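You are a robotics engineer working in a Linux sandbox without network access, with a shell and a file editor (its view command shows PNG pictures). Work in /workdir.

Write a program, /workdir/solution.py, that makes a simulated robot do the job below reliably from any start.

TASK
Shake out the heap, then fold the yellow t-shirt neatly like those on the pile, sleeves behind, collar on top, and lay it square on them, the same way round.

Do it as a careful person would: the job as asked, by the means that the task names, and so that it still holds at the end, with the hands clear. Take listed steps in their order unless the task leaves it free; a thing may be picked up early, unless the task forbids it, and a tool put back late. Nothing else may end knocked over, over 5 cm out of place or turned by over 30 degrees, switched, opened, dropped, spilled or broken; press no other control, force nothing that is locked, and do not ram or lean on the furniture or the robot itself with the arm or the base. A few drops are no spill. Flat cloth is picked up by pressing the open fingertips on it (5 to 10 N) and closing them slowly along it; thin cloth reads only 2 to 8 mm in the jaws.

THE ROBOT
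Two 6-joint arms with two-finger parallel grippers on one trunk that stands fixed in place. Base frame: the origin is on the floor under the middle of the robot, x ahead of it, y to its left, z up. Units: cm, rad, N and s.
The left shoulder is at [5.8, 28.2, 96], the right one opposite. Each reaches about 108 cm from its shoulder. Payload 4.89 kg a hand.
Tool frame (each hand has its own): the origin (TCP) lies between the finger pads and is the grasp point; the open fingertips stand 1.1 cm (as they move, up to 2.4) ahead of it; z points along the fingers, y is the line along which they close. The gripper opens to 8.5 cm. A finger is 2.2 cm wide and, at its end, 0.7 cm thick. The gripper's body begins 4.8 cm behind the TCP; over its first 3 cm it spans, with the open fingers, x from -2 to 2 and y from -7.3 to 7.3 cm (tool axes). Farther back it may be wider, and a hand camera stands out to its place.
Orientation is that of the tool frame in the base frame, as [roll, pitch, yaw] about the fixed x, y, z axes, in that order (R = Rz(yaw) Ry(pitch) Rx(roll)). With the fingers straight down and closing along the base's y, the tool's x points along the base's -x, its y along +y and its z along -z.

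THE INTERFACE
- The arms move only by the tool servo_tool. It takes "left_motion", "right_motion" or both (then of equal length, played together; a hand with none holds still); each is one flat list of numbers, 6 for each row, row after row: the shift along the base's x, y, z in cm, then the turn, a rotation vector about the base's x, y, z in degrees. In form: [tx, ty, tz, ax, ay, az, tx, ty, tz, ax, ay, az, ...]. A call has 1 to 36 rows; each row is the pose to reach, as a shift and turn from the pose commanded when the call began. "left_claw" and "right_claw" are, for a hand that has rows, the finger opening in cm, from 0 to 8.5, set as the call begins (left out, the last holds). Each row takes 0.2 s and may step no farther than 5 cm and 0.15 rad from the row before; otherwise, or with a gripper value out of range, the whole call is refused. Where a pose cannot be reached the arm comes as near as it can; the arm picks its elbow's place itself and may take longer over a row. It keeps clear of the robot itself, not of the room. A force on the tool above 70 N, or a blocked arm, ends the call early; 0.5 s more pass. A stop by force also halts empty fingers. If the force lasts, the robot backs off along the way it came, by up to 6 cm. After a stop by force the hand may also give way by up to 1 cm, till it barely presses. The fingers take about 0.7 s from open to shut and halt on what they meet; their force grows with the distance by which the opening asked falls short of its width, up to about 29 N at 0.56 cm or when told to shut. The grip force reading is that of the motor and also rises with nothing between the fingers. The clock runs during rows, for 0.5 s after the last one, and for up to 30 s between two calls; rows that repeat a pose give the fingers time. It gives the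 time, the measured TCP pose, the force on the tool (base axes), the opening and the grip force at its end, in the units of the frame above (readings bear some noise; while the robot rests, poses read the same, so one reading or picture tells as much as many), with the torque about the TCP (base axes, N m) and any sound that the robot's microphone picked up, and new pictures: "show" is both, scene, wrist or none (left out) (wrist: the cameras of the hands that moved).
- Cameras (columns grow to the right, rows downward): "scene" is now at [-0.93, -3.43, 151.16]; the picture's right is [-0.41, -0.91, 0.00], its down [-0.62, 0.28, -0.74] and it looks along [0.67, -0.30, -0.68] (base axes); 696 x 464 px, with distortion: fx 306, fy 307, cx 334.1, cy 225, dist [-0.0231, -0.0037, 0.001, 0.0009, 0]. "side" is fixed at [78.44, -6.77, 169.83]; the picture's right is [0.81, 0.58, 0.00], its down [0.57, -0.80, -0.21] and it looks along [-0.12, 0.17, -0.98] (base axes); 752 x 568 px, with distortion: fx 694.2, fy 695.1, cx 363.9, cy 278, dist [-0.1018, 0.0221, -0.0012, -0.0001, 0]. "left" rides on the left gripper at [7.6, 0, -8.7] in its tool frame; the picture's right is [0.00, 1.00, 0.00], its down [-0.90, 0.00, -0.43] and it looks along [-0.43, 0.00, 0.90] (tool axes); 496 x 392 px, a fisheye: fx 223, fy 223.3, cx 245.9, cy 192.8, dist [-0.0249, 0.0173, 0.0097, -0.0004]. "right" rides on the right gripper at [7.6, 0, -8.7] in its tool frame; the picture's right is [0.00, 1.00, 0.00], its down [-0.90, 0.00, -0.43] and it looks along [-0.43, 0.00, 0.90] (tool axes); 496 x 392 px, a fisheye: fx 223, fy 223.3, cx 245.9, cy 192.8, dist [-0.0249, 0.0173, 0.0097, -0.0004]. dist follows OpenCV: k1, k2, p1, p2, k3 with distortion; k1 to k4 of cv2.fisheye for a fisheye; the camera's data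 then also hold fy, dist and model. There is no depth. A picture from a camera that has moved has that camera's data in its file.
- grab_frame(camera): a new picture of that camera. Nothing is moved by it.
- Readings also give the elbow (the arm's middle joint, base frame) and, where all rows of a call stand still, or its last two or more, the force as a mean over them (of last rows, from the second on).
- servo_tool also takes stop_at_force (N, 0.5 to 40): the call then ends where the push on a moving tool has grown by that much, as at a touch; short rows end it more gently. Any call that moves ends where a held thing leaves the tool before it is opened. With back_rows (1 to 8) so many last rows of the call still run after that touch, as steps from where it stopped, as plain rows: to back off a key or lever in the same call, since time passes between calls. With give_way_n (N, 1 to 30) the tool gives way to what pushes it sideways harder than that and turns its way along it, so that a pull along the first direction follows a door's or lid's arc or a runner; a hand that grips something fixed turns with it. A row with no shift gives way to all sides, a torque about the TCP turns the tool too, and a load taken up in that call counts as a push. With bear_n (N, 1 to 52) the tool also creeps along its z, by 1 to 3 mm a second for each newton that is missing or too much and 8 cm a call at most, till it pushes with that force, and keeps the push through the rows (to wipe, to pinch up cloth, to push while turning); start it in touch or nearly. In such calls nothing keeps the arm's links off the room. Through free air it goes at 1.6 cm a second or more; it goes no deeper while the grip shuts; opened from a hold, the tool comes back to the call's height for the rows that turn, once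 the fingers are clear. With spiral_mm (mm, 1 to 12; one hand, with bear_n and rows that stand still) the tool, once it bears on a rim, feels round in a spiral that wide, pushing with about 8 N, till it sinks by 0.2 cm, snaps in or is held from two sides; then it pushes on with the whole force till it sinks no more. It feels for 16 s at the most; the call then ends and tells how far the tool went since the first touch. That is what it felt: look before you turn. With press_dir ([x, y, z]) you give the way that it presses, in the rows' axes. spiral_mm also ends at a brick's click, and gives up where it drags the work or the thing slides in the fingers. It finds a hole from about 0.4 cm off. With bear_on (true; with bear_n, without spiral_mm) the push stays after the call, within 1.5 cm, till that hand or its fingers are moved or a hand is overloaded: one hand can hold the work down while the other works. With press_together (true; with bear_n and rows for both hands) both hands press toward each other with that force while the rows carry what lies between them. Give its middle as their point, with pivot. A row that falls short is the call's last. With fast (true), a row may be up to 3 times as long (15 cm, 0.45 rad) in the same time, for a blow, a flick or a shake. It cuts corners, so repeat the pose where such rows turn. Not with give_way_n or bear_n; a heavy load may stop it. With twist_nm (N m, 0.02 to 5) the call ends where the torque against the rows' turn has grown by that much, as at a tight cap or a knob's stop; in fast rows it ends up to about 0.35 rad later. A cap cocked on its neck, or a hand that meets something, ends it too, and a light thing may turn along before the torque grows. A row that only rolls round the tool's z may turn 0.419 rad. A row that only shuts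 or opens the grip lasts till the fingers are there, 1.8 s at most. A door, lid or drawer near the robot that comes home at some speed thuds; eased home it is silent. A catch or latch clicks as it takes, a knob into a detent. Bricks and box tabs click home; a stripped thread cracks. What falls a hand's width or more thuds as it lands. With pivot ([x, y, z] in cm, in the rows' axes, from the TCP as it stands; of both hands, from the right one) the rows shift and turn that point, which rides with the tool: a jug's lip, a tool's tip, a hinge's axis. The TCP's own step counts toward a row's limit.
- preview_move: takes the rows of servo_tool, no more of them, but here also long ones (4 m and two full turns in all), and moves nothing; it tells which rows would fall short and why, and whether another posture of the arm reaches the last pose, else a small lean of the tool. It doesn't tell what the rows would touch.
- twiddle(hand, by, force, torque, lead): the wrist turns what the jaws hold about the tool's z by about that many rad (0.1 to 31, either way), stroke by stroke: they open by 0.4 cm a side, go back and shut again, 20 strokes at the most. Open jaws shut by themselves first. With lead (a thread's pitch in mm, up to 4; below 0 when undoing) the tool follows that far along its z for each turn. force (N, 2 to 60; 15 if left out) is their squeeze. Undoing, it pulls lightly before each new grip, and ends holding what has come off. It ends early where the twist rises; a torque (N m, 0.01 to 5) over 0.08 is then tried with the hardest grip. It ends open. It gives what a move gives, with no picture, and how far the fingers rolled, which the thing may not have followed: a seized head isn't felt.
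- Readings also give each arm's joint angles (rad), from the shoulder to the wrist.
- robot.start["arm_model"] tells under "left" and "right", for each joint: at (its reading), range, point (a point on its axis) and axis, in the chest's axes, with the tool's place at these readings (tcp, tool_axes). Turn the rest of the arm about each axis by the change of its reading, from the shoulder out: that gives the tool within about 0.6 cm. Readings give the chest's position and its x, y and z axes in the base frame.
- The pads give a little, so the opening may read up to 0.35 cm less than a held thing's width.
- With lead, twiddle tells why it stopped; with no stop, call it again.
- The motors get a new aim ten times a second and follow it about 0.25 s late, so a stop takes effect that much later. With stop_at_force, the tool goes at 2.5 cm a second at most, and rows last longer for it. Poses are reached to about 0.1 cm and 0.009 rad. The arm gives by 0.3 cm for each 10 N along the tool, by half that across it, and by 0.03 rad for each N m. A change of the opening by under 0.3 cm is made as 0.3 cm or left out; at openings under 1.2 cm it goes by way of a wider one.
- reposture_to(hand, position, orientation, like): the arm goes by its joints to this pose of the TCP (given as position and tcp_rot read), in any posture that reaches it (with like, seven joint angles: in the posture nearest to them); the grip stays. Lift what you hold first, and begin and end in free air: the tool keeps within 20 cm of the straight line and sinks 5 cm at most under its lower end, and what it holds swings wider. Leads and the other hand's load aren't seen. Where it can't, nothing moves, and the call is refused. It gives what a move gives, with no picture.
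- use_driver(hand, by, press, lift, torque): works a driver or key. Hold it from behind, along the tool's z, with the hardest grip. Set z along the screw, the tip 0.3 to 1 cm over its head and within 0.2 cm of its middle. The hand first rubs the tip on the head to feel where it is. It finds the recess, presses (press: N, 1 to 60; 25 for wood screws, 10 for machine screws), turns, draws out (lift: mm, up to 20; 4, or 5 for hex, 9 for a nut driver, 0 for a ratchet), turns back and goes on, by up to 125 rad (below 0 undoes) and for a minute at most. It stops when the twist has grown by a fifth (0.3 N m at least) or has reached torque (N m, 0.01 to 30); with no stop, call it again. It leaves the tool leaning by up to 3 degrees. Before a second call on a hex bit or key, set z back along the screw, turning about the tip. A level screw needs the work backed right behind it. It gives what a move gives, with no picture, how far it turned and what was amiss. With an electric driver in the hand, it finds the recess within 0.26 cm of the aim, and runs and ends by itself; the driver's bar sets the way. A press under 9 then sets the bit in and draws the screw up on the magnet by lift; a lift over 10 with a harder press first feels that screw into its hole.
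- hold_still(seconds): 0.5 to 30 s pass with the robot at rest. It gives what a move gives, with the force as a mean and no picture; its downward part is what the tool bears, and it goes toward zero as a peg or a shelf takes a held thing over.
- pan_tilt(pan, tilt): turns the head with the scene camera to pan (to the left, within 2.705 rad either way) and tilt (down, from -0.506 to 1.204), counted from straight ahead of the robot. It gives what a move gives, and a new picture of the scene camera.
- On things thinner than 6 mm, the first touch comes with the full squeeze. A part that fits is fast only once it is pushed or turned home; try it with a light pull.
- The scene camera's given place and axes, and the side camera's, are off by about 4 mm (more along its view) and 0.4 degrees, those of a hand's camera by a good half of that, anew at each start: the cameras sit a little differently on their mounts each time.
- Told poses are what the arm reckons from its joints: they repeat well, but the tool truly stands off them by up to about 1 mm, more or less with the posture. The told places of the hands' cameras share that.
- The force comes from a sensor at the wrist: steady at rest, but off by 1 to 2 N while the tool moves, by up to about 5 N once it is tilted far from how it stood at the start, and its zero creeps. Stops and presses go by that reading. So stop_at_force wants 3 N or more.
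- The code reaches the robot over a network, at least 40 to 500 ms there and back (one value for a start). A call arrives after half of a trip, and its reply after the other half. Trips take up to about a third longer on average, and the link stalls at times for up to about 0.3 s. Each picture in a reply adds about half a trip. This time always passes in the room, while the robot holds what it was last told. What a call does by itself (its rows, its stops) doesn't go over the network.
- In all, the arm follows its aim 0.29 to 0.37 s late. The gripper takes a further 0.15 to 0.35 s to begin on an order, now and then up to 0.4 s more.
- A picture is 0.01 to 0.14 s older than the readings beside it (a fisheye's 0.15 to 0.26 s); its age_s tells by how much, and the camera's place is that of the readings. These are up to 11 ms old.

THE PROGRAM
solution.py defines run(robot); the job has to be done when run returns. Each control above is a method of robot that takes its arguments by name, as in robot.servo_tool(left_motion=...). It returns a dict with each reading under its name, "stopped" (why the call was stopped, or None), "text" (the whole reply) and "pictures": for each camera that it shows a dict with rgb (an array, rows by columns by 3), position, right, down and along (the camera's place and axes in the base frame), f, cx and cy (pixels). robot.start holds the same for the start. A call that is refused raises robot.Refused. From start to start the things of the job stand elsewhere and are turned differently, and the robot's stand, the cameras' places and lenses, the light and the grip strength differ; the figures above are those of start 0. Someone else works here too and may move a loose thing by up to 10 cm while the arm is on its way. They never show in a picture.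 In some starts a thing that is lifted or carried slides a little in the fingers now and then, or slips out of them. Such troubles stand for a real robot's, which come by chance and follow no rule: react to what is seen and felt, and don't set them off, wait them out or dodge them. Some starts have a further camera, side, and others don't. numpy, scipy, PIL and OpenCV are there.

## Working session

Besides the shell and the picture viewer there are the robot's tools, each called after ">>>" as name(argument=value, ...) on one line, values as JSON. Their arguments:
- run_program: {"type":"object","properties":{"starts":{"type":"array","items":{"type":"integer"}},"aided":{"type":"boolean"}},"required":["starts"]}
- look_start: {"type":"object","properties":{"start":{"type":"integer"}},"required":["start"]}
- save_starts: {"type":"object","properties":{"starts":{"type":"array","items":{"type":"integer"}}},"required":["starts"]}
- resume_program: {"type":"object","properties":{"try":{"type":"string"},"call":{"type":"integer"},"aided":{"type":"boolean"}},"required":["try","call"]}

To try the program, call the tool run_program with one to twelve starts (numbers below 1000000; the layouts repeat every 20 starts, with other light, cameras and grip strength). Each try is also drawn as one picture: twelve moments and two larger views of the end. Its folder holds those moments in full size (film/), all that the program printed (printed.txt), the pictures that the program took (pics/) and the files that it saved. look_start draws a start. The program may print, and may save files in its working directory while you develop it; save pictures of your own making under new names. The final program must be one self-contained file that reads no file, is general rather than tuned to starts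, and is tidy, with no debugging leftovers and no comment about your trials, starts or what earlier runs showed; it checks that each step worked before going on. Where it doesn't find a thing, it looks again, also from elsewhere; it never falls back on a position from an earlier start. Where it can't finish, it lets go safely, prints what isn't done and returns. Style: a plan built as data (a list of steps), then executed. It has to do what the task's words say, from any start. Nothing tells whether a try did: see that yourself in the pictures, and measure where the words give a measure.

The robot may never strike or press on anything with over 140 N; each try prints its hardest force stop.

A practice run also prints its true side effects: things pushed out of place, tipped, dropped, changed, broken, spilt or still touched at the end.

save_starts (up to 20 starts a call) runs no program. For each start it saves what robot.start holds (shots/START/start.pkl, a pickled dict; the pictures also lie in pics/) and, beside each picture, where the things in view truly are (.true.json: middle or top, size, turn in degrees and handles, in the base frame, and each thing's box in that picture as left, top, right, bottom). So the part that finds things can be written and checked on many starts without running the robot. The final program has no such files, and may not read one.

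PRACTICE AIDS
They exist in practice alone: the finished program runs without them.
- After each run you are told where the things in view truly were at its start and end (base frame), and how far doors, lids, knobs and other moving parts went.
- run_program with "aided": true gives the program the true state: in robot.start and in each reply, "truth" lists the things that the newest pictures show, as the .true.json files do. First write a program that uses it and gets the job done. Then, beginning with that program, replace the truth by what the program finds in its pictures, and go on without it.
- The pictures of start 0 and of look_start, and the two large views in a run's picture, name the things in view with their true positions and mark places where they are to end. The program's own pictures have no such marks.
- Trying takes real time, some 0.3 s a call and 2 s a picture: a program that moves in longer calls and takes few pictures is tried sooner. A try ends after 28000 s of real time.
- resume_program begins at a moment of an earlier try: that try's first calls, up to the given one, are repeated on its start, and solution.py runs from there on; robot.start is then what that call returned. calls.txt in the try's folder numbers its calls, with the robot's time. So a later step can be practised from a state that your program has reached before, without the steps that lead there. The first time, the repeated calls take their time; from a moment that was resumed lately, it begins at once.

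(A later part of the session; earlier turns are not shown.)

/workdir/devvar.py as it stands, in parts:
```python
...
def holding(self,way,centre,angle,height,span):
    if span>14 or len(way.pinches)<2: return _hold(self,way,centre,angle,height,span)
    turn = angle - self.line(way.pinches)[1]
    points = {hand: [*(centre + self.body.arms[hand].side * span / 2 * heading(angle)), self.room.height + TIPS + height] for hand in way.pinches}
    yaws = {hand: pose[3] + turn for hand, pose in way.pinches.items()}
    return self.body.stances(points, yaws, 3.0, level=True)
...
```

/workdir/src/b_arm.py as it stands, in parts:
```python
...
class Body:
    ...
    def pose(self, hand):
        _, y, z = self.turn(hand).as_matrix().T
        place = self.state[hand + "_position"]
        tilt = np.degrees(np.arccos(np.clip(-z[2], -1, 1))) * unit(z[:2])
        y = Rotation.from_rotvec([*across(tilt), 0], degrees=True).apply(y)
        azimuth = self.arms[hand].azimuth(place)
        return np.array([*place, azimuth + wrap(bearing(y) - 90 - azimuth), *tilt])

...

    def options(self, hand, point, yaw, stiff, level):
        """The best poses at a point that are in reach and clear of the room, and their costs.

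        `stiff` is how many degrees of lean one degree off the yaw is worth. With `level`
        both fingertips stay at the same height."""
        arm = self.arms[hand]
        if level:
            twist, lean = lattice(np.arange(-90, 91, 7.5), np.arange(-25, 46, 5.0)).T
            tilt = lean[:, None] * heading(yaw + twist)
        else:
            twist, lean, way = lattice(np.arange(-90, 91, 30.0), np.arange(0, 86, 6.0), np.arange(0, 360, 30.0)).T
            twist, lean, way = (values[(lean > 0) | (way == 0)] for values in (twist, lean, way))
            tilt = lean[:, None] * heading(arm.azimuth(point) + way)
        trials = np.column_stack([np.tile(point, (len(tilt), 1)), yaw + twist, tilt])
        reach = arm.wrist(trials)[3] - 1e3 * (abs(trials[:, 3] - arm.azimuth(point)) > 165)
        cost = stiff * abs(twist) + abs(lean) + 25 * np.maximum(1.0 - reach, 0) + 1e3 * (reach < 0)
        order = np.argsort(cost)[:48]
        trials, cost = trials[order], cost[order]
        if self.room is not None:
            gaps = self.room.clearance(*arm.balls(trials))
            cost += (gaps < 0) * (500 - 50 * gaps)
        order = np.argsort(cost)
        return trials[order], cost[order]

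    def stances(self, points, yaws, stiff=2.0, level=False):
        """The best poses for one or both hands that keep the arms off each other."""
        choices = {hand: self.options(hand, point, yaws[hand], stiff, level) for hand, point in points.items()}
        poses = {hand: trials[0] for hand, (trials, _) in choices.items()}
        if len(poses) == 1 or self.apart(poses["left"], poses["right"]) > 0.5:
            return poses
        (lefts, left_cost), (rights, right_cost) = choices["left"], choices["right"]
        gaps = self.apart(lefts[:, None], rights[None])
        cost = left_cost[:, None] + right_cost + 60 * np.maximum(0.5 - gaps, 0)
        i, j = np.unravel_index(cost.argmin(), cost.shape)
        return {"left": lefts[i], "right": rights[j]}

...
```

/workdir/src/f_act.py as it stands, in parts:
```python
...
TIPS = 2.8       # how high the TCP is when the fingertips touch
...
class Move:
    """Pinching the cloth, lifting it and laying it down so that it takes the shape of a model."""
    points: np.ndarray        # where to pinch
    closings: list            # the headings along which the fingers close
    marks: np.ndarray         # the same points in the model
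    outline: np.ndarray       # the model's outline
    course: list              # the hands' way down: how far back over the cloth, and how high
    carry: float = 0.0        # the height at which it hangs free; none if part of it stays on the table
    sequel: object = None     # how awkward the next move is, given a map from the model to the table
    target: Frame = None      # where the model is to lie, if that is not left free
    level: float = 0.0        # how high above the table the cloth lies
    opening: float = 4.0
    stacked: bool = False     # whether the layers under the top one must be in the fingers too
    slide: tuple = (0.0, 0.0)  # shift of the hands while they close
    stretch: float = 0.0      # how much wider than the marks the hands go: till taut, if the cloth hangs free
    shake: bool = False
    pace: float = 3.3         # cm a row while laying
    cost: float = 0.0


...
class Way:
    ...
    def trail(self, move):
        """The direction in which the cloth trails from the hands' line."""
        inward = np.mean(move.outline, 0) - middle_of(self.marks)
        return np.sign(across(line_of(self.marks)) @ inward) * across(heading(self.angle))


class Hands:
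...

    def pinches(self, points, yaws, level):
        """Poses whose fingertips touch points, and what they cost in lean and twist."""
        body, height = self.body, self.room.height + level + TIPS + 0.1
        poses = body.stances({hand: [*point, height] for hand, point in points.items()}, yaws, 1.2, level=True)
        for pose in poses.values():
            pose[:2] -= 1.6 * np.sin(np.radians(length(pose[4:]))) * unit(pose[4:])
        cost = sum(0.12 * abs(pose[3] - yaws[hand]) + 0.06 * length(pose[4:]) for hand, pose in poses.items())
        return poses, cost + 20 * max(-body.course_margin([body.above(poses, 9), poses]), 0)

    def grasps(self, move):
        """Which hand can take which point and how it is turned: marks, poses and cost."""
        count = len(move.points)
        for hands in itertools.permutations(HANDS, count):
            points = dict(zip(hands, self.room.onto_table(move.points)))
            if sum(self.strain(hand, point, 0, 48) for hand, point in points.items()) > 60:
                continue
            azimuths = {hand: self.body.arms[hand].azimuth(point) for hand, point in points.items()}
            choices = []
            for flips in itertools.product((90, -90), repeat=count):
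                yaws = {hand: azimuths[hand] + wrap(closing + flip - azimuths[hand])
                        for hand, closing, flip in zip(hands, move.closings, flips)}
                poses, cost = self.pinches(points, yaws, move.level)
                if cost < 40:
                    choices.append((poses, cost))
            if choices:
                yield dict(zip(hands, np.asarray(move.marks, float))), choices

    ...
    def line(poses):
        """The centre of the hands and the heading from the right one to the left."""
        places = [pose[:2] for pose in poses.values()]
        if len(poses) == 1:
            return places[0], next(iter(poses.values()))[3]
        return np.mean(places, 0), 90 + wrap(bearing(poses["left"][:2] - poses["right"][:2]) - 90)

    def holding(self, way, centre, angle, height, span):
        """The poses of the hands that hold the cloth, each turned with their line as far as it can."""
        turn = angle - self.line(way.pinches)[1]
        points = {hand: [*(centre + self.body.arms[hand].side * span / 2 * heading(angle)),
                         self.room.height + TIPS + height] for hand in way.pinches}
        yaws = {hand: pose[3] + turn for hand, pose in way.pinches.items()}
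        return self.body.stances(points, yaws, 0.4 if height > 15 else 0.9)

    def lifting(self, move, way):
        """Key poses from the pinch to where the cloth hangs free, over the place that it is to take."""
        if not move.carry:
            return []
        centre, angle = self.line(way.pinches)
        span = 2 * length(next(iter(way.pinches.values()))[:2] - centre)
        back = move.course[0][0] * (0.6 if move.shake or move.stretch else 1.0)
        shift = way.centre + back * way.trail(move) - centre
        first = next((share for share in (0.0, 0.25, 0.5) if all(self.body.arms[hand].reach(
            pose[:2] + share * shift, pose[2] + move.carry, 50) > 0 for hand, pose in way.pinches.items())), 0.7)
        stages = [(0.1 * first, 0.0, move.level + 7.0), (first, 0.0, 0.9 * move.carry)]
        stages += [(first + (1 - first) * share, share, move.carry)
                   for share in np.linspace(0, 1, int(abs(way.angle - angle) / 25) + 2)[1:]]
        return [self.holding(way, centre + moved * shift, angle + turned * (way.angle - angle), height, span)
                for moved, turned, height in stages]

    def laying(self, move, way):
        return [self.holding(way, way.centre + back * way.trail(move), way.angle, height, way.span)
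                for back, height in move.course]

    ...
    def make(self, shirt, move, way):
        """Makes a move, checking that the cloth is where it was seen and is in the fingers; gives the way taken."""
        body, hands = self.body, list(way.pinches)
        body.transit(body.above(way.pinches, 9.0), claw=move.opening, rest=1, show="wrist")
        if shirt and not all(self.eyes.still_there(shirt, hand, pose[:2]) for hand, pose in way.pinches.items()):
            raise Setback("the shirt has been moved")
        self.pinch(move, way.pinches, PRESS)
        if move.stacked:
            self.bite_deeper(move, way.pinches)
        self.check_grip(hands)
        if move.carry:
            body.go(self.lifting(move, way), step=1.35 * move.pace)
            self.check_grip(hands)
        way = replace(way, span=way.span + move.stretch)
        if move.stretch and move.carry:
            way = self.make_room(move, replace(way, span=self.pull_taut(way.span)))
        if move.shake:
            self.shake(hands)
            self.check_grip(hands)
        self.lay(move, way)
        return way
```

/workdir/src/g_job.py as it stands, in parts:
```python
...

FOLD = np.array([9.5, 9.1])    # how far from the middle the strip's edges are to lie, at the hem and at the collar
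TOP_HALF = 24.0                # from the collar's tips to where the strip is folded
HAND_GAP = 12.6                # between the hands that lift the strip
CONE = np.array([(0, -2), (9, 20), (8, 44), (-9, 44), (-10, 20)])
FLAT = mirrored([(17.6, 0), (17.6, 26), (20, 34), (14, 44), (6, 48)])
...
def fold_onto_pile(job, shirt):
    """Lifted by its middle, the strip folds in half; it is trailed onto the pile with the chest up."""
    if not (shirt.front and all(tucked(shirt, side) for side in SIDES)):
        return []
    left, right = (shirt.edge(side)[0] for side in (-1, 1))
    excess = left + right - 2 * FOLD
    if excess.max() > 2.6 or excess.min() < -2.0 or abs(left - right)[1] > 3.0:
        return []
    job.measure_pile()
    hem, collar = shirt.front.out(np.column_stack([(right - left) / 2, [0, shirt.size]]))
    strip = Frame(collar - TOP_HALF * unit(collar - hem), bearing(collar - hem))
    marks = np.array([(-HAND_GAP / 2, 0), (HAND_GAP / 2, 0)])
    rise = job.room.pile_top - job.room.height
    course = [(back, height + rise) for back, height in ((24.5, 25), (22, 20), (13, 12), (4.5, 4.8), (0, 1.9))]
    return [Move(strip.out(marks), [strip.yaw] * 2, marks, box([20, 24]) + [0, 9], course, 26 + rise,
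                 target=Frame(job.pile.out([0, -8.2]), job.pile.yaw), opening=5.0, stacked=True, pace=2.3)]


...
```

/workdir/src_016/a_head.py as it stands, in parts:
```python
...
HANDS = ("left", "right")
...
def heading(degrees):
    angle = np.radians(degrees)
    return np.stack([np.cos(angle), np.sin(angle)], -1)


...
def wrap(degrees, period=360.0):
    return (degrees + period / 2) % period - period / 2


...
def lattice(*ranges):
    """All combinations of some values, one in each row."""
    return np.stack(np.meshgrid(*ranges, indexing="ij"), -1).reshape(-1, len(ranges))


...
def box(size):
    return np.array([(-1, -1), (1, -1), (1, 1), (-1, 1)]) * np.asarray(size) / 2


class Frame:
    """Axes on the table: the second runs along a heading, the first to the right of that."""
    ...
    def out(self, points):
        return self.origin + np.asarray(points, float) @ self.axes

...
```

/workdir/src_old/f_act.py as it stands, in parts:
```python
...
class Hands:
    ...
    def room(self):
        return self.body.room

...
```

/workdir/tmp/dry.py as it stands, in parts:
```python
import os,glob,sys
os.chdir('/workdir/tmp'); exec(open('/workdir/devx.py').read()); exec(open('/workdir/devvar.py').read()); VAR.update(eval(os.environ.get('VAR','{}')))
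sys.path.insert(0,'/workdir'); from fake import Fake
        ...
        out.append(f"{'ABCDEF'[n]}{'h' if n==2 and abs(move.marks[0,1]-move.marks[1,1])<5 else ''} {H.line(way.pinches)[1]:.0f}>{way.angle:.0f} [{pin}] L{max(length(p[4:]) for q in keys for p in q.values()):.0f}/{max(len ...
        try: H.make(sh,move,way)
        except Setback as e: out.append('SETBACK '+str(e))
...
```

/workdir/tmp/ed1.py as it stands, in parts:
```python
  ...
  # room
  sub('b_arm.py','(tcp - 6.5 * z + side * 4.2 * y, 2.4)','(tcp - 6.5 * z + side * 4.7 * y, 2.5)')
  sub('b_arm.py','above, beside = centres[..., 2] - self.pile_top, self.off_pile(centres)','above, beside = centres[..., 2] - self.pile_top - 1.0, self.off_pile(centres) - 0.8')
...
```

```bash
cd /workdir; for s in 801 804 805 808 809; do echo == $s; awk '/^STEP F/{f=1} f&&/^(STEP F|#|      own)/{print} /^PILE 1.5/{if(f){exit}}' runs/017_start$s/log.txt | sed -E 's/c[0-9.]+ w[0-9]+ //; s/F\[[^]]*\] //g' | cut -c1-200 | sed -n '1p;6p;12,22p'; done; ls runs/017_start801 runs/017_start801/pics runs/017_start801/film
```

```text
== 801
STEP F pts [[81.3, 5.5], [72.7, 5.5]] marks [[-4.3, 0.0], [4.3, 0.0]] pinch {'left': [82.0, 6.0, 77.0, -173.0, -15.0, -2.0], 'right': [72.0, 6.0, 77.0, -0.0, 20.0, -0.0]} centre [40. 10.] angle 93 spa
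#65 servo 6 {'bear_n': 7.6, 'left_claw': 0.0} t217.5  |l [81.8, 5.3, 77.0] (-172, -14, -2) w0.45 |r [72.2, 5.4, 77.0] (0, 19, 0) w0.59
#71 servo 1 {} t231.0  |l [81.6, 5.5, 78.1] (-172, -15, -1) w0.8 |r [72.2, 5.4, 78.1] (0, 20, 0) w0.63
#72 servo 9 {'show': 'wrist'} t233.9  |l [81.8, 5.5, 104.5] (-172, 0, 0) w0.8 |r [72.2, 5.6, 104.4] (0, 34, 0) w0.63
      own [[85.9, 6.2, 81.1], [78.8, 8.8, 83.7], [78.2, 6.3, 90.1], [76.3, 5.3, 89.1]] neck [77.7, -1.4, 83.8] open 0.11 top 106.0
#73 servo 21 {'show': 'wrist'} t238.9  |l [64.4, 15.4, 106.6] (-80, 0, 0) w0.8 |r [64.7, 6.8, 106.6] (92, -1, 30) w0.63
      own [[63.5, 20.5, 83.2], [63.1, 12.6, 85.3], [64.4, 12.5, 91.5], [65.3, 11.0, 91.1]] neck [69.9, 12.3, 85.0] open 0.1 top 108.1
#74 servo 17 {} t243.1  |l [39.9, 14.2, 83.5] (-80, 0, 0) w0.8 |r [40.3, 5.7, 83.5] (92, -1, 29) w0.63
#75 servo 1 {'left_claw': 5.0} t245.4  |l [39.9, 14.3, 83.5] (-80, 0, 0) w5.0 |r [40.3, 5.7, 83.5] (92, -1, 29) w5.04
#76 servo 2 {} t246.6  |l [39.9, 14.2, 92.5] (-80, 0, 0) w5.04 |r [40.3, 5.7, 92.5] (92, -1, 29) w5.04
#77 servo 18 {'left_claw': 8.5, 'show': 'wrist'} t251.0  |l [55.2, 10.8, 106.3] (-69, 0, 0) w8.5 |r [57.8, -46.5, 108.0] (-4, 0, 0) w8.5
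      own [[58.3, 21.2, 80.5], [57.5, 10.2, 80.9], [52.0, 10.7, 81.1], [53.3, 10.0, 81.9]] neck [59.1, 10.8, 79.3] open 0.25 top 83.9
#78 servo 15 {'left_claw': 8.5, 'show': 'wrist'} t254.8  |l [48.6, 71.8, 108.0] (35, 0, 0) w8.5 |r [53.5, 10.3, 106.2] (86, 0, 0) w8.5
== 804
STEP F pts [[75.9, 8.0], [67.6, 5.8]] marks [[-4.3, 0.0], [4.3, 0.0]] pinch {'left': [76.0, 8.0, 77.0, -165.0, -14.0, -4.0], 'right': [67.0, 6.0, 77.0, 15.0, 14.0, 4.0]} centre [33. -0.] angle 88 span
#64 servo 6 {'bear_n': 7.9, 'left_claw': 0.0} t222.9  |l [76.4, 7.9, 77.0] (-165, -14, -3) w0.67 |r [67.3, 5.5, 77.0] (15, 14, 4) w0.7
#70 servo 1 {} t235.6  |l [76.2, 8.1, 78.1] (-165, -14, -4) w0.78 |r [67.2, 5.6, 78.1] (15, 14, 3) w0.78
#71 servo 9 {'show': 'wrist'} t238.7  |l [76.3, 8.1, 104.6] (-164, 0, 0) w0.78 |r [67.2, 5.6, 104.6] (15, 28, 7) w0.78
      own [[76.1, 10.2, 80.4], [71.7, 9.9, 81.7], [73.1, 8.9, 92.0], [79.3, 9.4, 90.6]] neck [73.1, 5.7, 83.4] open 0.09 top 105.9
#72 servo 16 {'show': 'wrist'} t243.3  |l [57.5, 3.0, 106.8] (-92, 0, 0) w0.7 |r [57.1, -5.5, 106.8] (87, 1, 30) w0.7
      own [[56.4, 4.0, 82.5], [55.8, -0.5, 83.7], [56.0, 0.6, 94.1], [57.6, 6.4, 92.6]] neck [58.9, -0.5, 85.6] open 0.09 top 108.1
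#73 servo 17 {} t248.3  |l [33.0, 4.1, 83.7] (-92, 0, 0) w0.7 |r [32.7, -4.5, 83.7] (87, 0, 30) w0.7
#74 servo 1 {'left_claw': 5.0} t250.9  |l [33.0, 4.1, 83.7] (-92, 0, 0) w5.0 |r [32.7, -4.6, 83.7] (87, 1, 30) w5.0
#75 servo 2 {} t252.3  |l [33.0, 4.1, 92.6] (-92, 0, 0) w5.0 |r [32.6, -4.6, 92.6] (87, 1, 30) w5.0
#76 servo 17 {'left_claw': 8.5, 'show': 'wrist'} t256.9  |l [46.5, -0.5, 106.5] (-83, 0, 0) w8.51 |r [57.9, -46.5, 108.0] (-4, 0, 0) w8.51
      own [[52.8, 6.4, 79.6], [50.0, 0.7, 80.2], [41.7, 2.2, 80.5], [44.0, 7.0, 80.0]] neck [51.7, -0.5, 80.9] open 0.24 top 83.6
#77 servo 18 {'left_claw': 8.5, 'show': 'wrist'} t261.9  |l [48.6, 71.8, 108.0] (35, 0, 0) w8.51 |r [42.8, -3.4, 106.4] (127, 0, 0) w8.51
== 805
STEP F pts [[85.8, 7.7], [77.2, 7.4]] marks [[-4.3, 0.0], [4.3, 0.0]] pinch {'left': [86.0, 8.0, 77.0, -171.0, -5.0, -1.0], 'right': [76.0, 7.0, 77.0, 2.0, 30.0, 1.0]} centre [35. 19.] angle 82 span 8
#63 servo 6 {'bear_n': 6.9, 'left_claw': 0.0} t230.3  |l [86.0, 7.5, 76.8] (-170, -4, 0) w0.81 |r [76.4, 7.2, 77.0] (1, 30, 1) w0.68
#69 servo 1 {} t242.5  |l [85.9, 7.7, 77.9] (-170, -4, -1) w0.75 |r [76.3, 7.3, 78.0] (1, 30, 0) w0.75
#70 servo 5 {'show': 'wrist'} t245.2  |l [85.4, 7.7, 92.5] (-170, 0, 0) w0.75 |r [76.9, 7.5, 92.5] (2, 39, 1) w0.75
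      own [[83.3, 17.7, 74.2], [79.3, 19.0, 74.2], [80.3, 8.4, 82.2], [83.6, 3.7, 81.8]] neck [80.6, -1.3, 74.2] open 0.2 top 94.1
#71 servo 7 {'show': 'wrist'} t249.2  |l [84.7, 28.6, 89.5] (-163, 0, 0) w0.75 |r [76.2, 28.3, 89.5] (1, 40, 1) w0.75
      own [[83.0, 23.7, 74.2], [79.4, 25.6, 74.1], [79.2, 25.5, 79.9], [83.8, 23.2, 79.9]] neck [80.5, 15.4, 74.2] open 0.16 top 91.1
#72 servo 21 {'show': 'wrist'} t256.1  |l [61.9, 20.1, 90.0] (-90, 0, 0) w0.75 |r [60.6, 11.6, 90.1] (81, 4, 29) w0.75
      own [[65.3, 19.2, 74.5], [62.4, 18.9, 74.4], [62.7, 13.7, 79.9], [65.8, 18.4, 79.5]] neck [73.2, 14.5, 74.2] open 0.16 top 91.2
#73 servo 16 {} t261.1  |l [35.1, 23.8, 83.4] (-90, 0, 0) w0.75 |r [34.0, 15.2, 83.3] (82, 4, 29) w0.75
#74 servo 1 {'left_claw': 5.0} t263.9  |l [35.1, 23.8, 83.4] (-90, 0, 0) w4.97 |r [34.0, 15.2, 83.4] (82, 4, 29) w5.04
#75 servo 2 {} t265.5  |l [35.1, 23.8, 92.4] (-90, 0, 0) w4.97 |r [34.0, 15.2, 92.3] (82, 4, 29) w5.04
#76 servo 17 {'left_claw': 8.5, 'show': 'wrist'} t270.1  |l [54.6, 25.1, 106.3] (-64, 0, 0) w8.52 |r [57.8, -46.5, 108.1] (-4, 0, 0) w8.52
== 808
STEP F pts [[78.5, 17.9], [70.0, 16.8]] marks [[-4.3, 0.0], [4.3, 0.0]] pinch {'left': [79.0, 18.0, 77.0, 8.0, -25.0, -3.0], 'right': [69.0, 17.0, 77.0, 8.0, 20.0, 3.0]} centre [36. 21.] angle 83 span
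#65 servo 6 {'bear_n': 6.8, 'left_claw': 0.0} t216.6  |l [79.4, 17.9, 77.1] (7, -24, -3) w0.75 |r [69.5, 16.5, 77.0] (8, 20, 2) w0.6
#71 servo 1 {} t227.9  |l [79.1, 18.0, 78.2] (8, -24, -3) w0.73 |r [69.5, 16.6, 78.0] (8, 19, 2) w0.65
#72 servo 7 {'show': 'wrist'} t230.9  |l [78.6, 17.9, 92.5] (7, -10, -1) w0.73 |r [70.1, 16.8, 92.5] (8, 44, 6) w0.65
      own [[77.0, 29.2, 74.1], [70.3, 29.0, 74.4], [73.2, 17.4, 80.7], [80.5, 19.4, 78.5]] neck [75.3, 8.3, 74.4] open 0.2 top 94.4
#73 servo 7 {'show': 'wrist'} t234.5  |l [75.7, 38.6, 89.5] (7, -9, -1) w0.73 |r [67.1, 37.5, 89.6] (8, 44, 6) w0.65
      own [[75.9, 37.2, 74.1], [68.3, 35.1, 74.3], [70.5, 33.0, 79.9], [78.6, 33.6, 77.1]] neck [73.7, 25.4, 74.2] open 0.15 top 91.4
#74 servo 21 {'show': 'wrist'} t240.1  |l [63.3, 22.5, 90.1] (82, -1, -9) w0.68 |r [62.2, 14.0, 90.0] (82, 5, 44) w0.65
      own [[66.0, 29.5, 74.2], [62.8, 28.2, 75.6], [64.0, 17.3, 78.3], [67.8, 25.4, 77.4]] neck [72.9, 17.8, 74.2] open 0.16 top 91.8
#75 servo 16 {} t245.5  |l [36.4, 25.9, 83.4] (83, -1, -9) w0.68 |r [35.4, 17.2, 83.5] (83, 5, 44) w0.65
#76 servo 1 {'left_claw': 5.0} t247.9  |l [36.4, 25.9, 83.4] (83, -1, -10) w4.97 |r [35.4, 17.2, 83.5] (83, 5, 44) w4.99
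#77 servo 2 {} t249.3  |l [36.3, 25.9, 92.4] (83, -1, -9) w4.97 |r [35.4, 17.2, 92.4] (83, 5, 44) w4.99
#78 servo 21 {'left_claw': 8.5, 'show': 'wrist'} t254.5  |l [56.0, 27.5, 106.2] (-61, 0, 0) w8.53 |r [57.8, -46.5, 108.1] (-4, 0, 0) w8.53
== 809
STEP F pts [[90.1, 5.8], [78.6, 5.6]] marks [[-5.8, 0.0], [5.8, 0.0]] pinch {'left': [90.0, 6.0, 77.0, -14.0, 0.0, -0.0], 'right': [78.0, 6.0, 77.0, 1.0, 35.0, 0.0]} centre [37. 19.] angle 99 span 11.
#63 servo 6 {'bear_n': 7.5, 'left_claw': 0.0} t206.6  |l [90.1, 5.6, 76.8] (-14, 2, -1) w0.68 |r [77.6, 5.5, 77.0] (0, 35, 0) w0.68
#69 servo 1 {} t216.2  |l [90.0, 5.7, 78.0] (-14, 2, -1) w0.72 |r [77.6, 5.6, 78.0] (0, 34, 0) w0.68
#70 servo 5 {'show': 'wrist'} t218.3  |l [89.6, 5.8, 92.5] (-14, 4, -1) w0.72 |r [78.1, 5.6, 92.5] (0, 45, 0) w0.68
      own [[85.9, 17.0, 74.2], [79.3, 17.5, 74.2], [84.1, 6.3, 82.2], [88.4, 3.1, 80.2]] neck [83.7, -0.5, 74.2] open 0.19 top 94.4
#71 servo 7 {'show': 'wrist'} t220.8  |l [89.3, 26.8, 89.6] (-14, 0, 0) w0.72 |r [77.8, 26.7, 89.5] (0, 39, 0) w0.68
      own [[84.6, 26.7, 74.2], [78.1, 26.8, 74.2], [83.0, 24.9, 80.1], [87.9, 22.8, 78.5]] neck [84.1, 15.8, 74.2] open 0.15 top 91.2
#72 servo 23 {'show': 'wrist'} t226.4  |l [63.2, 28.7, 90.0] (83, -1, -14) w0.68 |r [65.0, 17.3, 90.0] (98, -3, 19) w0.68
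      own [[63.0, 25.5, 74.2], [63.5, 22.6, 74.3], [64.7, 21.5, 80.6], [66.3, 26.8, 79.3]] neck [73.7, 23.5, 74.2] open 0.14 top 91.6
#73 servo 16 {} t230.5  |l [36.5, 24.7, 83.1] (83, -1, -14) w0.68 |r [38.2, 13.4, 83.1] (98, -3, 19) w0.68
#74 servo 1 {'left_claw': 5.0} t232.6  |l [36.4, 24.7, 83.1] (83, -1, -14) w4.96 |r [38.2, 13.4, 83.1] (98, -3, 19) w5.0
#75 servo 2 {} t233.8  |l [36.4, 24.7, 92.0] (83, -1, -14) w4.96 |r [38.1, 13.3, 92.0] (98, -3, 19) w5.0
#76 servo 22 {'left_claw': 8.5, 'show': 'wrist'} t239.0  |l [52.8, 21.4, 105.8] (-59, 0, 0) w8.51 |r [57.8, -46.6, 108.0] (-4, 0, 0) w8.47
runs/017_start801:
01_look.pkl
01_look.png
02_look.pkl
02_look.png
03_look.pkl
03_look.png
04_look.pkl
04_look.png
05_look.pkl
05_look.png
06_look.pkl
06_look.png
07_pile.pkl
07_pile.png
08_pile.pkl
08_pile.png
09_pile.pkl
09_pile.png
calls.txt
core.py
film
film.png
log.txt
pics
printed.txt
solution.py

runs/017_start801/film:
00_0s.png
01_26s.png
02_38s.png
03_62s.png
04_78s.png
05_103s.png
06_120s.png
07_147s.png
08_168s.png
09_200s.png
10_222s.png
11_255s.png

runs/017_start801/pics:
000_left.json
000_left.png
000_right.json
000_right.png
000_scene.json
000_scene.png
000_side.json
000_side.png
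001_left.json
001_left.png
001_right.json
001_right.png
002_left.json
002_left.png
002_right.json
002_right.png
004_left.json
004_left.png
004_right.json
004_right.png
005_left.json
005_left.png
005_right.json
005_right.png
020_left.json
020_left.png
020_right.json
020_right.png
021_left.json
021_left.png
021_right.json
021_right.png
036_left.json
036_left.png
036_right.json
036_right.png
038_left.json
038_left.png
038_right.json
038_right.png
039_left.json
039_left.png
039_right.json
039_right.png
054_left.json
054_left.png
054_right.json
054_right.png
056_left.json
056_left.png
056_right.json
056_right.png
057_left.json
057_left.png
057_right.json
057_right.png
070_left.json
070_left.png
070_right.json
070_right.png
072_left.json
072_left.png
072_right.json
072_right.png
073_left.json
073_left.png
073_right.json
073_right.png
082_left.json
082_left.png
082_right.json
082_right.png
083_left.json
083_left.png
083_right.json
083_right.png
085_left.json
085_left.png
085_right.json
085_right.png
097_left.json
097_left.png
097_right.json
097_right.png
099_left.json
099_left.png
099_right.json
099_right.png
104_left.json
104_left.png
104_right.json
104_right.png
105_left.json
105_left.png
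105_right.json
105_right.png
```

View /workdir/runs/017_start805/film.png

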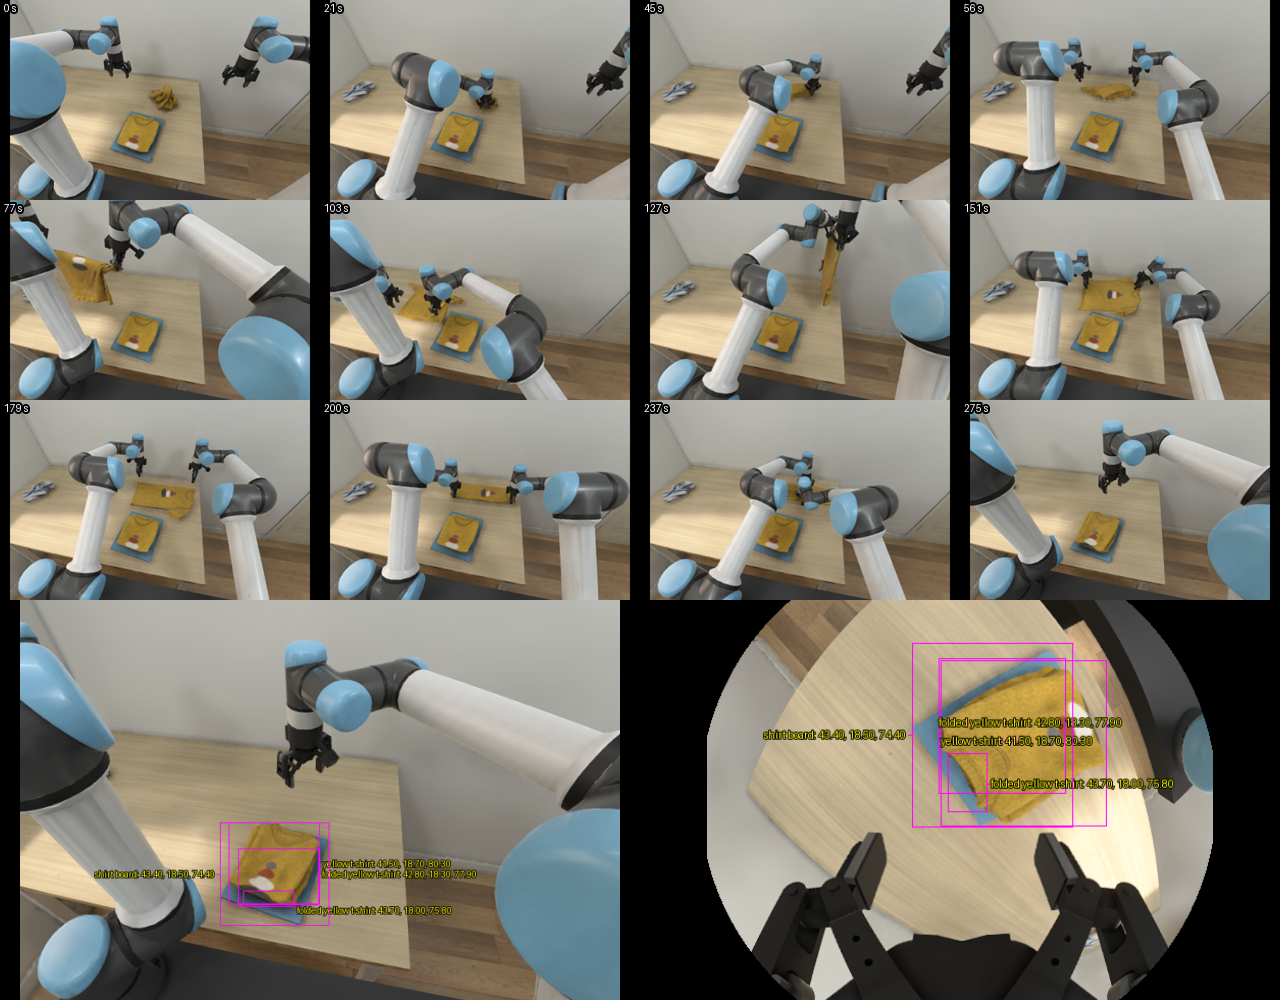

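```bash
cd /workdir; cp -r src src_017; cat tmp/ed1.py | head -8; cat > tmp/ed2.py <<'EOF'
def sub(f,a,b):
    p='/workdir/src/'+f; s=open(p).read(); assert s.count(a)==1,(f,s.count(a),a); open(p,'w').write(s.replace(a,b))
EOF
python3 - <<'EOF'
exec(open('/workdir/tmp/ed2.py').read())
sub('b_arm.py','''    def options(self, hand, point, yaw, stiff, level):
        """The best poses at a point that are in reach and clear of the room, and their costs.

        `stiff` is how many degrees of lean one degree off the yaw is worth. With `level`
        both fingertips stay at the same height."""
        arm = self.arms[hand]
        if level:
            twist, lean = lattice(np.arange(-90, 91, 7.5), np.arange(-25, 46, 5.0)).T
            tilt = lean[:, None] * heading(yaw + twist)
''','''    def options(self, hand, point, yaw, stiff, sway):
        """The best poses at a point that are in reach and clear of the room, and their costs.

        `stiff` is how many degrees of lean one degree off the yaw is worth. With `sway` both
        fingertips stay at the same height, and the hand leans as nearly by that much as it can."""
        arm = self.arms[hand]
        if sway is not None:
            twist, lean = lattice(np.arange(-90, 91, 7.5), np.arange(-25, 46, 5.0)).T
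            tilt = lean[:, None] * heading(yaw + twist)
            lean = lean - sway
''')
sub('b_arm.py','''    def stances(self, points, yaws, stiff=2.0, level=False):
        """The best poses for one or both hands that keep the arms off each other."""
        choices = {hand: self.options(hand, point, yaws[hand], stiff, level) for hand, point in points.items()}
''','''    def stances(self, points, yaws, stiff, sways=None):
        """The best poses for one or both hands that keep the arms off each other."""
        choices = {hand: self.options(hand, point, yaws[hand], stiff, sways and sways[hand])
                   for hand, point in points.items()}
''')
sub('f_act.py','''    stacked: bool = False     # whether the layers under the top one must be in the fingers too
''','''    stacked: bool = False     # whether it is folded already, so that all layers must be held and none may hang free
    swerve: float = 0.0       # the share of the turn that is made while stacked cloth is doubled over
''')
sub('f_act.py','''    carry: float = 0.0        # the height at which it hangs free; none if part of it stays on the table
''','''    carry: float = 0.0        # the height to which it is lifted; none if part of it stays where it lies
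''')
sub('f_act.py','''    def pinches(self, points, yaws, level):
        """Poses whose fingertips touch points, and what they cost in lean and twist."""
        body, height = self.body, self.room.height + level + TIPS + 0.1
        poses = body.stances({hand: [*point, height] for hand, point in points.items()}, yaws, 1.2, level=True)
''','''    def pinches(self, move, points, yaws):
        """Poses whose fingertips touch points, and what they cost in lean and twist."""
        body, height = self.body, self.room.height + move.level + TIPS + 0.1
        poses = body.stances({hand: [*point, height] for hand, point in points.items()}, yaws,
                             3.0 if move.stacked else 1.2, dict.fromkeys(points, 0.0))
''')
sub('f_act.py','self.pinches(points, yaws, move.level)','self.pinches(move, points, yaws)')
sub('f_act.py','''    def holding(self, way, centre, angle, height, span):
        """The poses of the hands that hold the cloth, each turned with their line as far as it can."""
''','''    def holding(self, move, way, centre, angle, height, span):
        """The poses of the hands that hold the cloth, each turned with their line as far as it can.

        On stacked cloth they also keep their lean, as a change of it would swing the layers askew."""
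''')
sub('f_act.py','''        return self.body.stances(points, yaws, 0.4 if height > 15 else 0.9)

    def lifting(self, move, way):
        """Key poses from the pinch to where the cloth hangs free, over the place that it is to take."""
        if not move.carry:
            return []
''','''        if move.stacked:
            sways = {hand: pose[4:] @ heading(pose[3]) for hand, pose in way.pinches.items()}
            return self.body.stances(points, yaws, 2.0, sways)
        return self.body.stances(points, yaws, 0.4 if height > 15 else 0.9)

    def doubling(self, move, way):
        """Key poses that double a strip over and trail it round to the start of its course, with its ends on the table."""
        centre, angle = self.line(way.pinches)
        count = int(abs(way.angle - angle) / 20) + 2
        angles = np.linspace(angle + move.swerve * (way.angle - angle), way.angle, count)
        trails = np.array([replace(way, angle=turned).trail(move) for turned in angles])
        tails = np.linspace(centre - 11 * trails[0], way.centre + (move.course[0][0] + 10) * trails[-1], count)
        stages = [(centre, angle, 7.0), (centre, angle, move.carry)]
        stages += [(middle, turned, move.carry - 3) for middle, turned in zip(tails - 10 * trails, angles)]
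        return [self.holding(move, way, *stage, way.span) for stage in stages]

    def lifting(self, move, way):
        """Key poses from the pinch to where the cloth hangs, over the place that it is to take."""
        if not move.carry:
            return []
        if move.stacked:
            return self.doubling(move, way)
''')
sub('f_act.py','self.holding(way, centre + moved * shift,','self.holding(move, way, centre + moved * shift,')
sub('f_act.py','self.holding(way, way.centre + back * way.trail(move),','self.holding(move, way, way.centre + back * way.trail(move),')
sub('g_job.py','''FOLD = np.array([9.5, 9.1])    # how''','''FOLD = np.array([10.1, 10.2])  # how''')
sub('g_job.py','''HAND_GAP = 12.6                # between the hands that lift the strip
''','''GRIP_INSET = 4.3               # from the strip's edges to the hands that lift it
''')
sub('g_job.py','''    marks = np.array([(-HAND_GAP / 2, 0), (HAND_GAP / 2, 0)])
    rise = job.room.pile_top - job.room.height
    course = [(back, height + rise) for back, height in ((24.5, 25), (22, 20), (13, 12), (4.5, 4.8), (0, 1.9))]
    return [Move(strip.out(marks), [strip.yaw] * 2, marks, box([20, 24]) + [0, 9], course, 26 + rise,
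                 target=Frame(job.pile.out([0, -8.2]), job.pile.yaw), opening=5.0, stacked=True, pace=2.3)]
''','''    marks = np.outer([-1, 1], [np.mean([left, right]) - GRIP_INSET, 0])
    rise = job.room.pile_top - job.room.height
    course = [(27, 13.5), (20, 9.5 + rise), (13, 8.5 + rise), (4.5, 4.8 + rise), (0, 1.9 + rise)]
    return [Move(strip.out(marks), [strip.yaw] * 2, marks, box([20, 24]) + [0, 9], course, 16.0,
                 target=Frame(job.pile.out([0, -8.0]), job.pile.yaw), opening=5.0, stacked=True, swerve=swerve,
                 pace=2.3, cost=40 * swerve) for swerve in (0.0, 0.35, 0.7)]
''')
sub('g_job.py','''Lifted by its middle, the strip folds in half; it is trailed onto the pile with the chest up.''','''Lifted by its middle and led over its hem, the strip folds in half; it is trailed onto the pile, chest up.''')
EOF
sed -i "s#; exec(open('/workdir/devvar.py').read()); VAR.update(eval(os.environ.get('VAR','{}')))##" tmp/dry.py
python3 - <<'EOF'
s=open('/workdir/tmp/dry.py').read()
s=s.replace("        try: H.make(sh,move,way)","        if n==5: out.append('sw%.2f '%move.swerve+' '.join('%d,%d'%tuple(p[4:]@heading(p[3])*np.sign(heading(p[3])@(q['left']-q['right'])[:2]) for p in q.values()) for q in keys)+' tw '+str([round(wrap(keys[-1][h][3]-keys[0][h][3]-way.angle+H.line(way.pinches)[1])) for h in HANDS]))\n        try: H.make(sh,move,way)")
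open('/workdir/tmp/dry.py','w').write(s)
EOF
bash tmp/dryall.sh | sed -E 's/^([0-9]+ [0-9]+).*\| E[^|]*/\1 /'
```

```text
import re
def sub(f,a,b):
    p='/workdir/src/'+f; s=open(p).read(); assert s.count(a)==1,(f,a,s.count(a)); open(p,'w').write(s.replace(a,b))
if __name__=='__main__':
  sub('a_head.py','from dataclasses import dataclass','from dataclasses import dataclass, replace')
  # room
  sub('b_arm.py','(tcp - 6.5 * z + side * 4.2 * y, 2.4)','(tcp - 6.5 * z + side * 4.7 * y, 2.5)')
  sub('b_arm.py','above, beside = centres[..., 2] - self.pile_top, self.off_pile(centres)','above, beside = centres[..., 2] - self.pile_top - 1.0, self.off_pile(centres) - 0.8')
0 193 | F 0>91 [0/5 0/20] L30/20 m0.1 | sw0.00 -5,20 0,30 0,30 -5,25 -5,20 -5,20 -4,20 -5,20 -5,20 -5,20 -5,20 -5,20 -5,20 -5,20 tw [0, 0]
1 191 | F 0>93 [0/5 0/20] L30/20 m0.1 | sw0.00 -5,20 -5,25 0,30 -5,25 -5,20 -5,20 -5,20 -5,19 -4,19 -4,19 -4,19 -4,19 -4,19 -4,19 tw [0, 0]
2 185 | F -0>88 [0/0 0/40] L40/40 m0.3 | sw0.00 0,40 0,40 0,40 0,40 0,39 0,40 0,40 0,40 0,40 0,40 0,40 0,40 0,40 0,40 tw [0, 0]
3 191 | F 7>103 [0/5 0/20] L25/20 m0.3 | sw0.00 -5,20 -5,20 0,24 -5,24 -4,20 -5,20 -4,20 -4,19 -4,20 -4,20 -4,20 -4,20 -4,20 -4,20 tw [0, 0]
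4 191 | F 15>88 [0/5 0/20] L25/20 m0.1 | sw0.00 -5,20 -5,20 -5,20 -4,24 -4,20 -5,20 -5,20 -5,20 -5,20 -5,20 -5,20 -5,20 -5,20 tw [0, 0]
5 185 | F -0>82 [0/0 0/40] L40/40 m0.3 | sw0.00 0,40 0,40 0,40 0,40 0,40 0,40 0,39 0,40 0,40 0,40 0,40 0,40 0,40 0,40 tw [0, 0]
6 190 | F 0>85 [7/5 0/20] L40/20 m-0.5 | sw0.00 -5,20 0,30 5,40 -5,40 -5,25 -5,20 -4,20 -4,20 -5,20 -5,20 -5,20 -5,20 -5,20 -5,20 tw [0, 0]
7 188 | F 15>92 [0/5 0/20] L25/20 m0.1 | sw0.00 -5,20 -5,20 -5,20 -5,25 -5,20 -4,20 -5,20 -5,20 -5,20 -5,20 -5,20 -5,20 -5,20 tw [0, 0]
8 183 | F 7>83 [0/15 0/20] L40/20 m0.1 | sw0.00 -15,20 -15,20 -15,20 -15,40 -15,19 -15,20 -14,20 -14,20 -14,20 -14,20 -14,20 -14,20 -14,20 tw [0, 0]
9 189 | F -0>99 [0/0 0/40] L45/40 m0.1 | sw0.00 0,40 0,40 5,45 0,45 0,40 0,40 0,40 0,39 0,40 0,40 0,40 0,40 0,40 0,40 tw [0, 0]
10 185 | F 0>90 [0/20 0/20] L45/20 m0.1 | sw0.00 -20,20 -20,20 -15,24 -20,44 -20,35 -20,20 -20,20 -20,20 -20,20 -20,20 -20,20 -20,20 -20,20 -20,20 tw [0, 0]
11 187 | F 7>91 [0/15 0/20] L30/20 m0.1 | sw0.00 -15,20 -15,20 -10,30 -15,20 -15,20 -15,20 -15,20 -15,20 -15,20 -15,20 -15,20 -15,20 -15,20 -15,20 tw [0, 0]
12 192 | F 22>92 [0/15 0/20] L40/20 m0.3 | sw0.00 -15,20 -15,20 -15,20 -15,39 -15,20 -15,19 -14,20 -15,20 -15,20 -15,20 -15,20 -15,20 -15,20 tw [0, 0]
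13 189 | F -2>76 [0/20 82/45] L45/45 m0.3 | sw0.70 -20,-45 -20,-45 -20,-45 -20,45 -20,44 -20,44 -20,45 -20,44 -20,44 -20,45 -20,45 -20,45 -20,45 tw [0, -52]
14 184 | F 0>87 [0/5 7/30] L40/35 m-0.6 | sw0.00 -5,30 -5,34 0,40 -5,40 -5,35 -5,35 -5,34 -5,34 -5,35 -5,35 -5,35 -5,35 -5,35 -5,35 tw [0, 0]
15 183 | F -0>80 [0/0 0/40] L45/40 m0.3 | sw0.00 0,40 0,40 0,40 0,45 0,40 0,40 0,40 0,39 0,39 0,39 0,39 0,39 0,39 0,39 tw [0, 0]
16 186 | F 0>92 [0/15 0/19] L45/25 m0.1 | sw0.00 -14,19 -9,29 -4,35 -14,44 -14,30 -14,25 -15,25 -15,25 -15,25 -15,25 -15,25 -15,25 -15,25 -15,25 tw [0, 0]
17 184 | F 8>89 [0/0 0/40] L40/40 m0.4 | sw0.00 0,40 0,40 0,40 0,40 0,40 0,40 0,40 0,40 0,40 0,40 0,40 0,40 0,40 0,40 tw [0, 0]
18 182 | F 7>87 [0/15 0/20] L45/20 m0.2 | sw0.00 -15,19 -15,19 -15,19 -15,45 -15,35 -15,20 -15,20 -15,20 -15,20 -15,20 -15,20 -15,20 -15,20 tw [0, 0]
19 189 | F -8>75 [0/14 0/20] L35/20 m0.1 | sw0.00 -14,19 -9,29 -4,35 -14,19 -15,20 -15,20 -15,20 -15,20 -15,20 -15,20 -15,20 -15,20 -15,20 -15,20 tw [0, 0]
```

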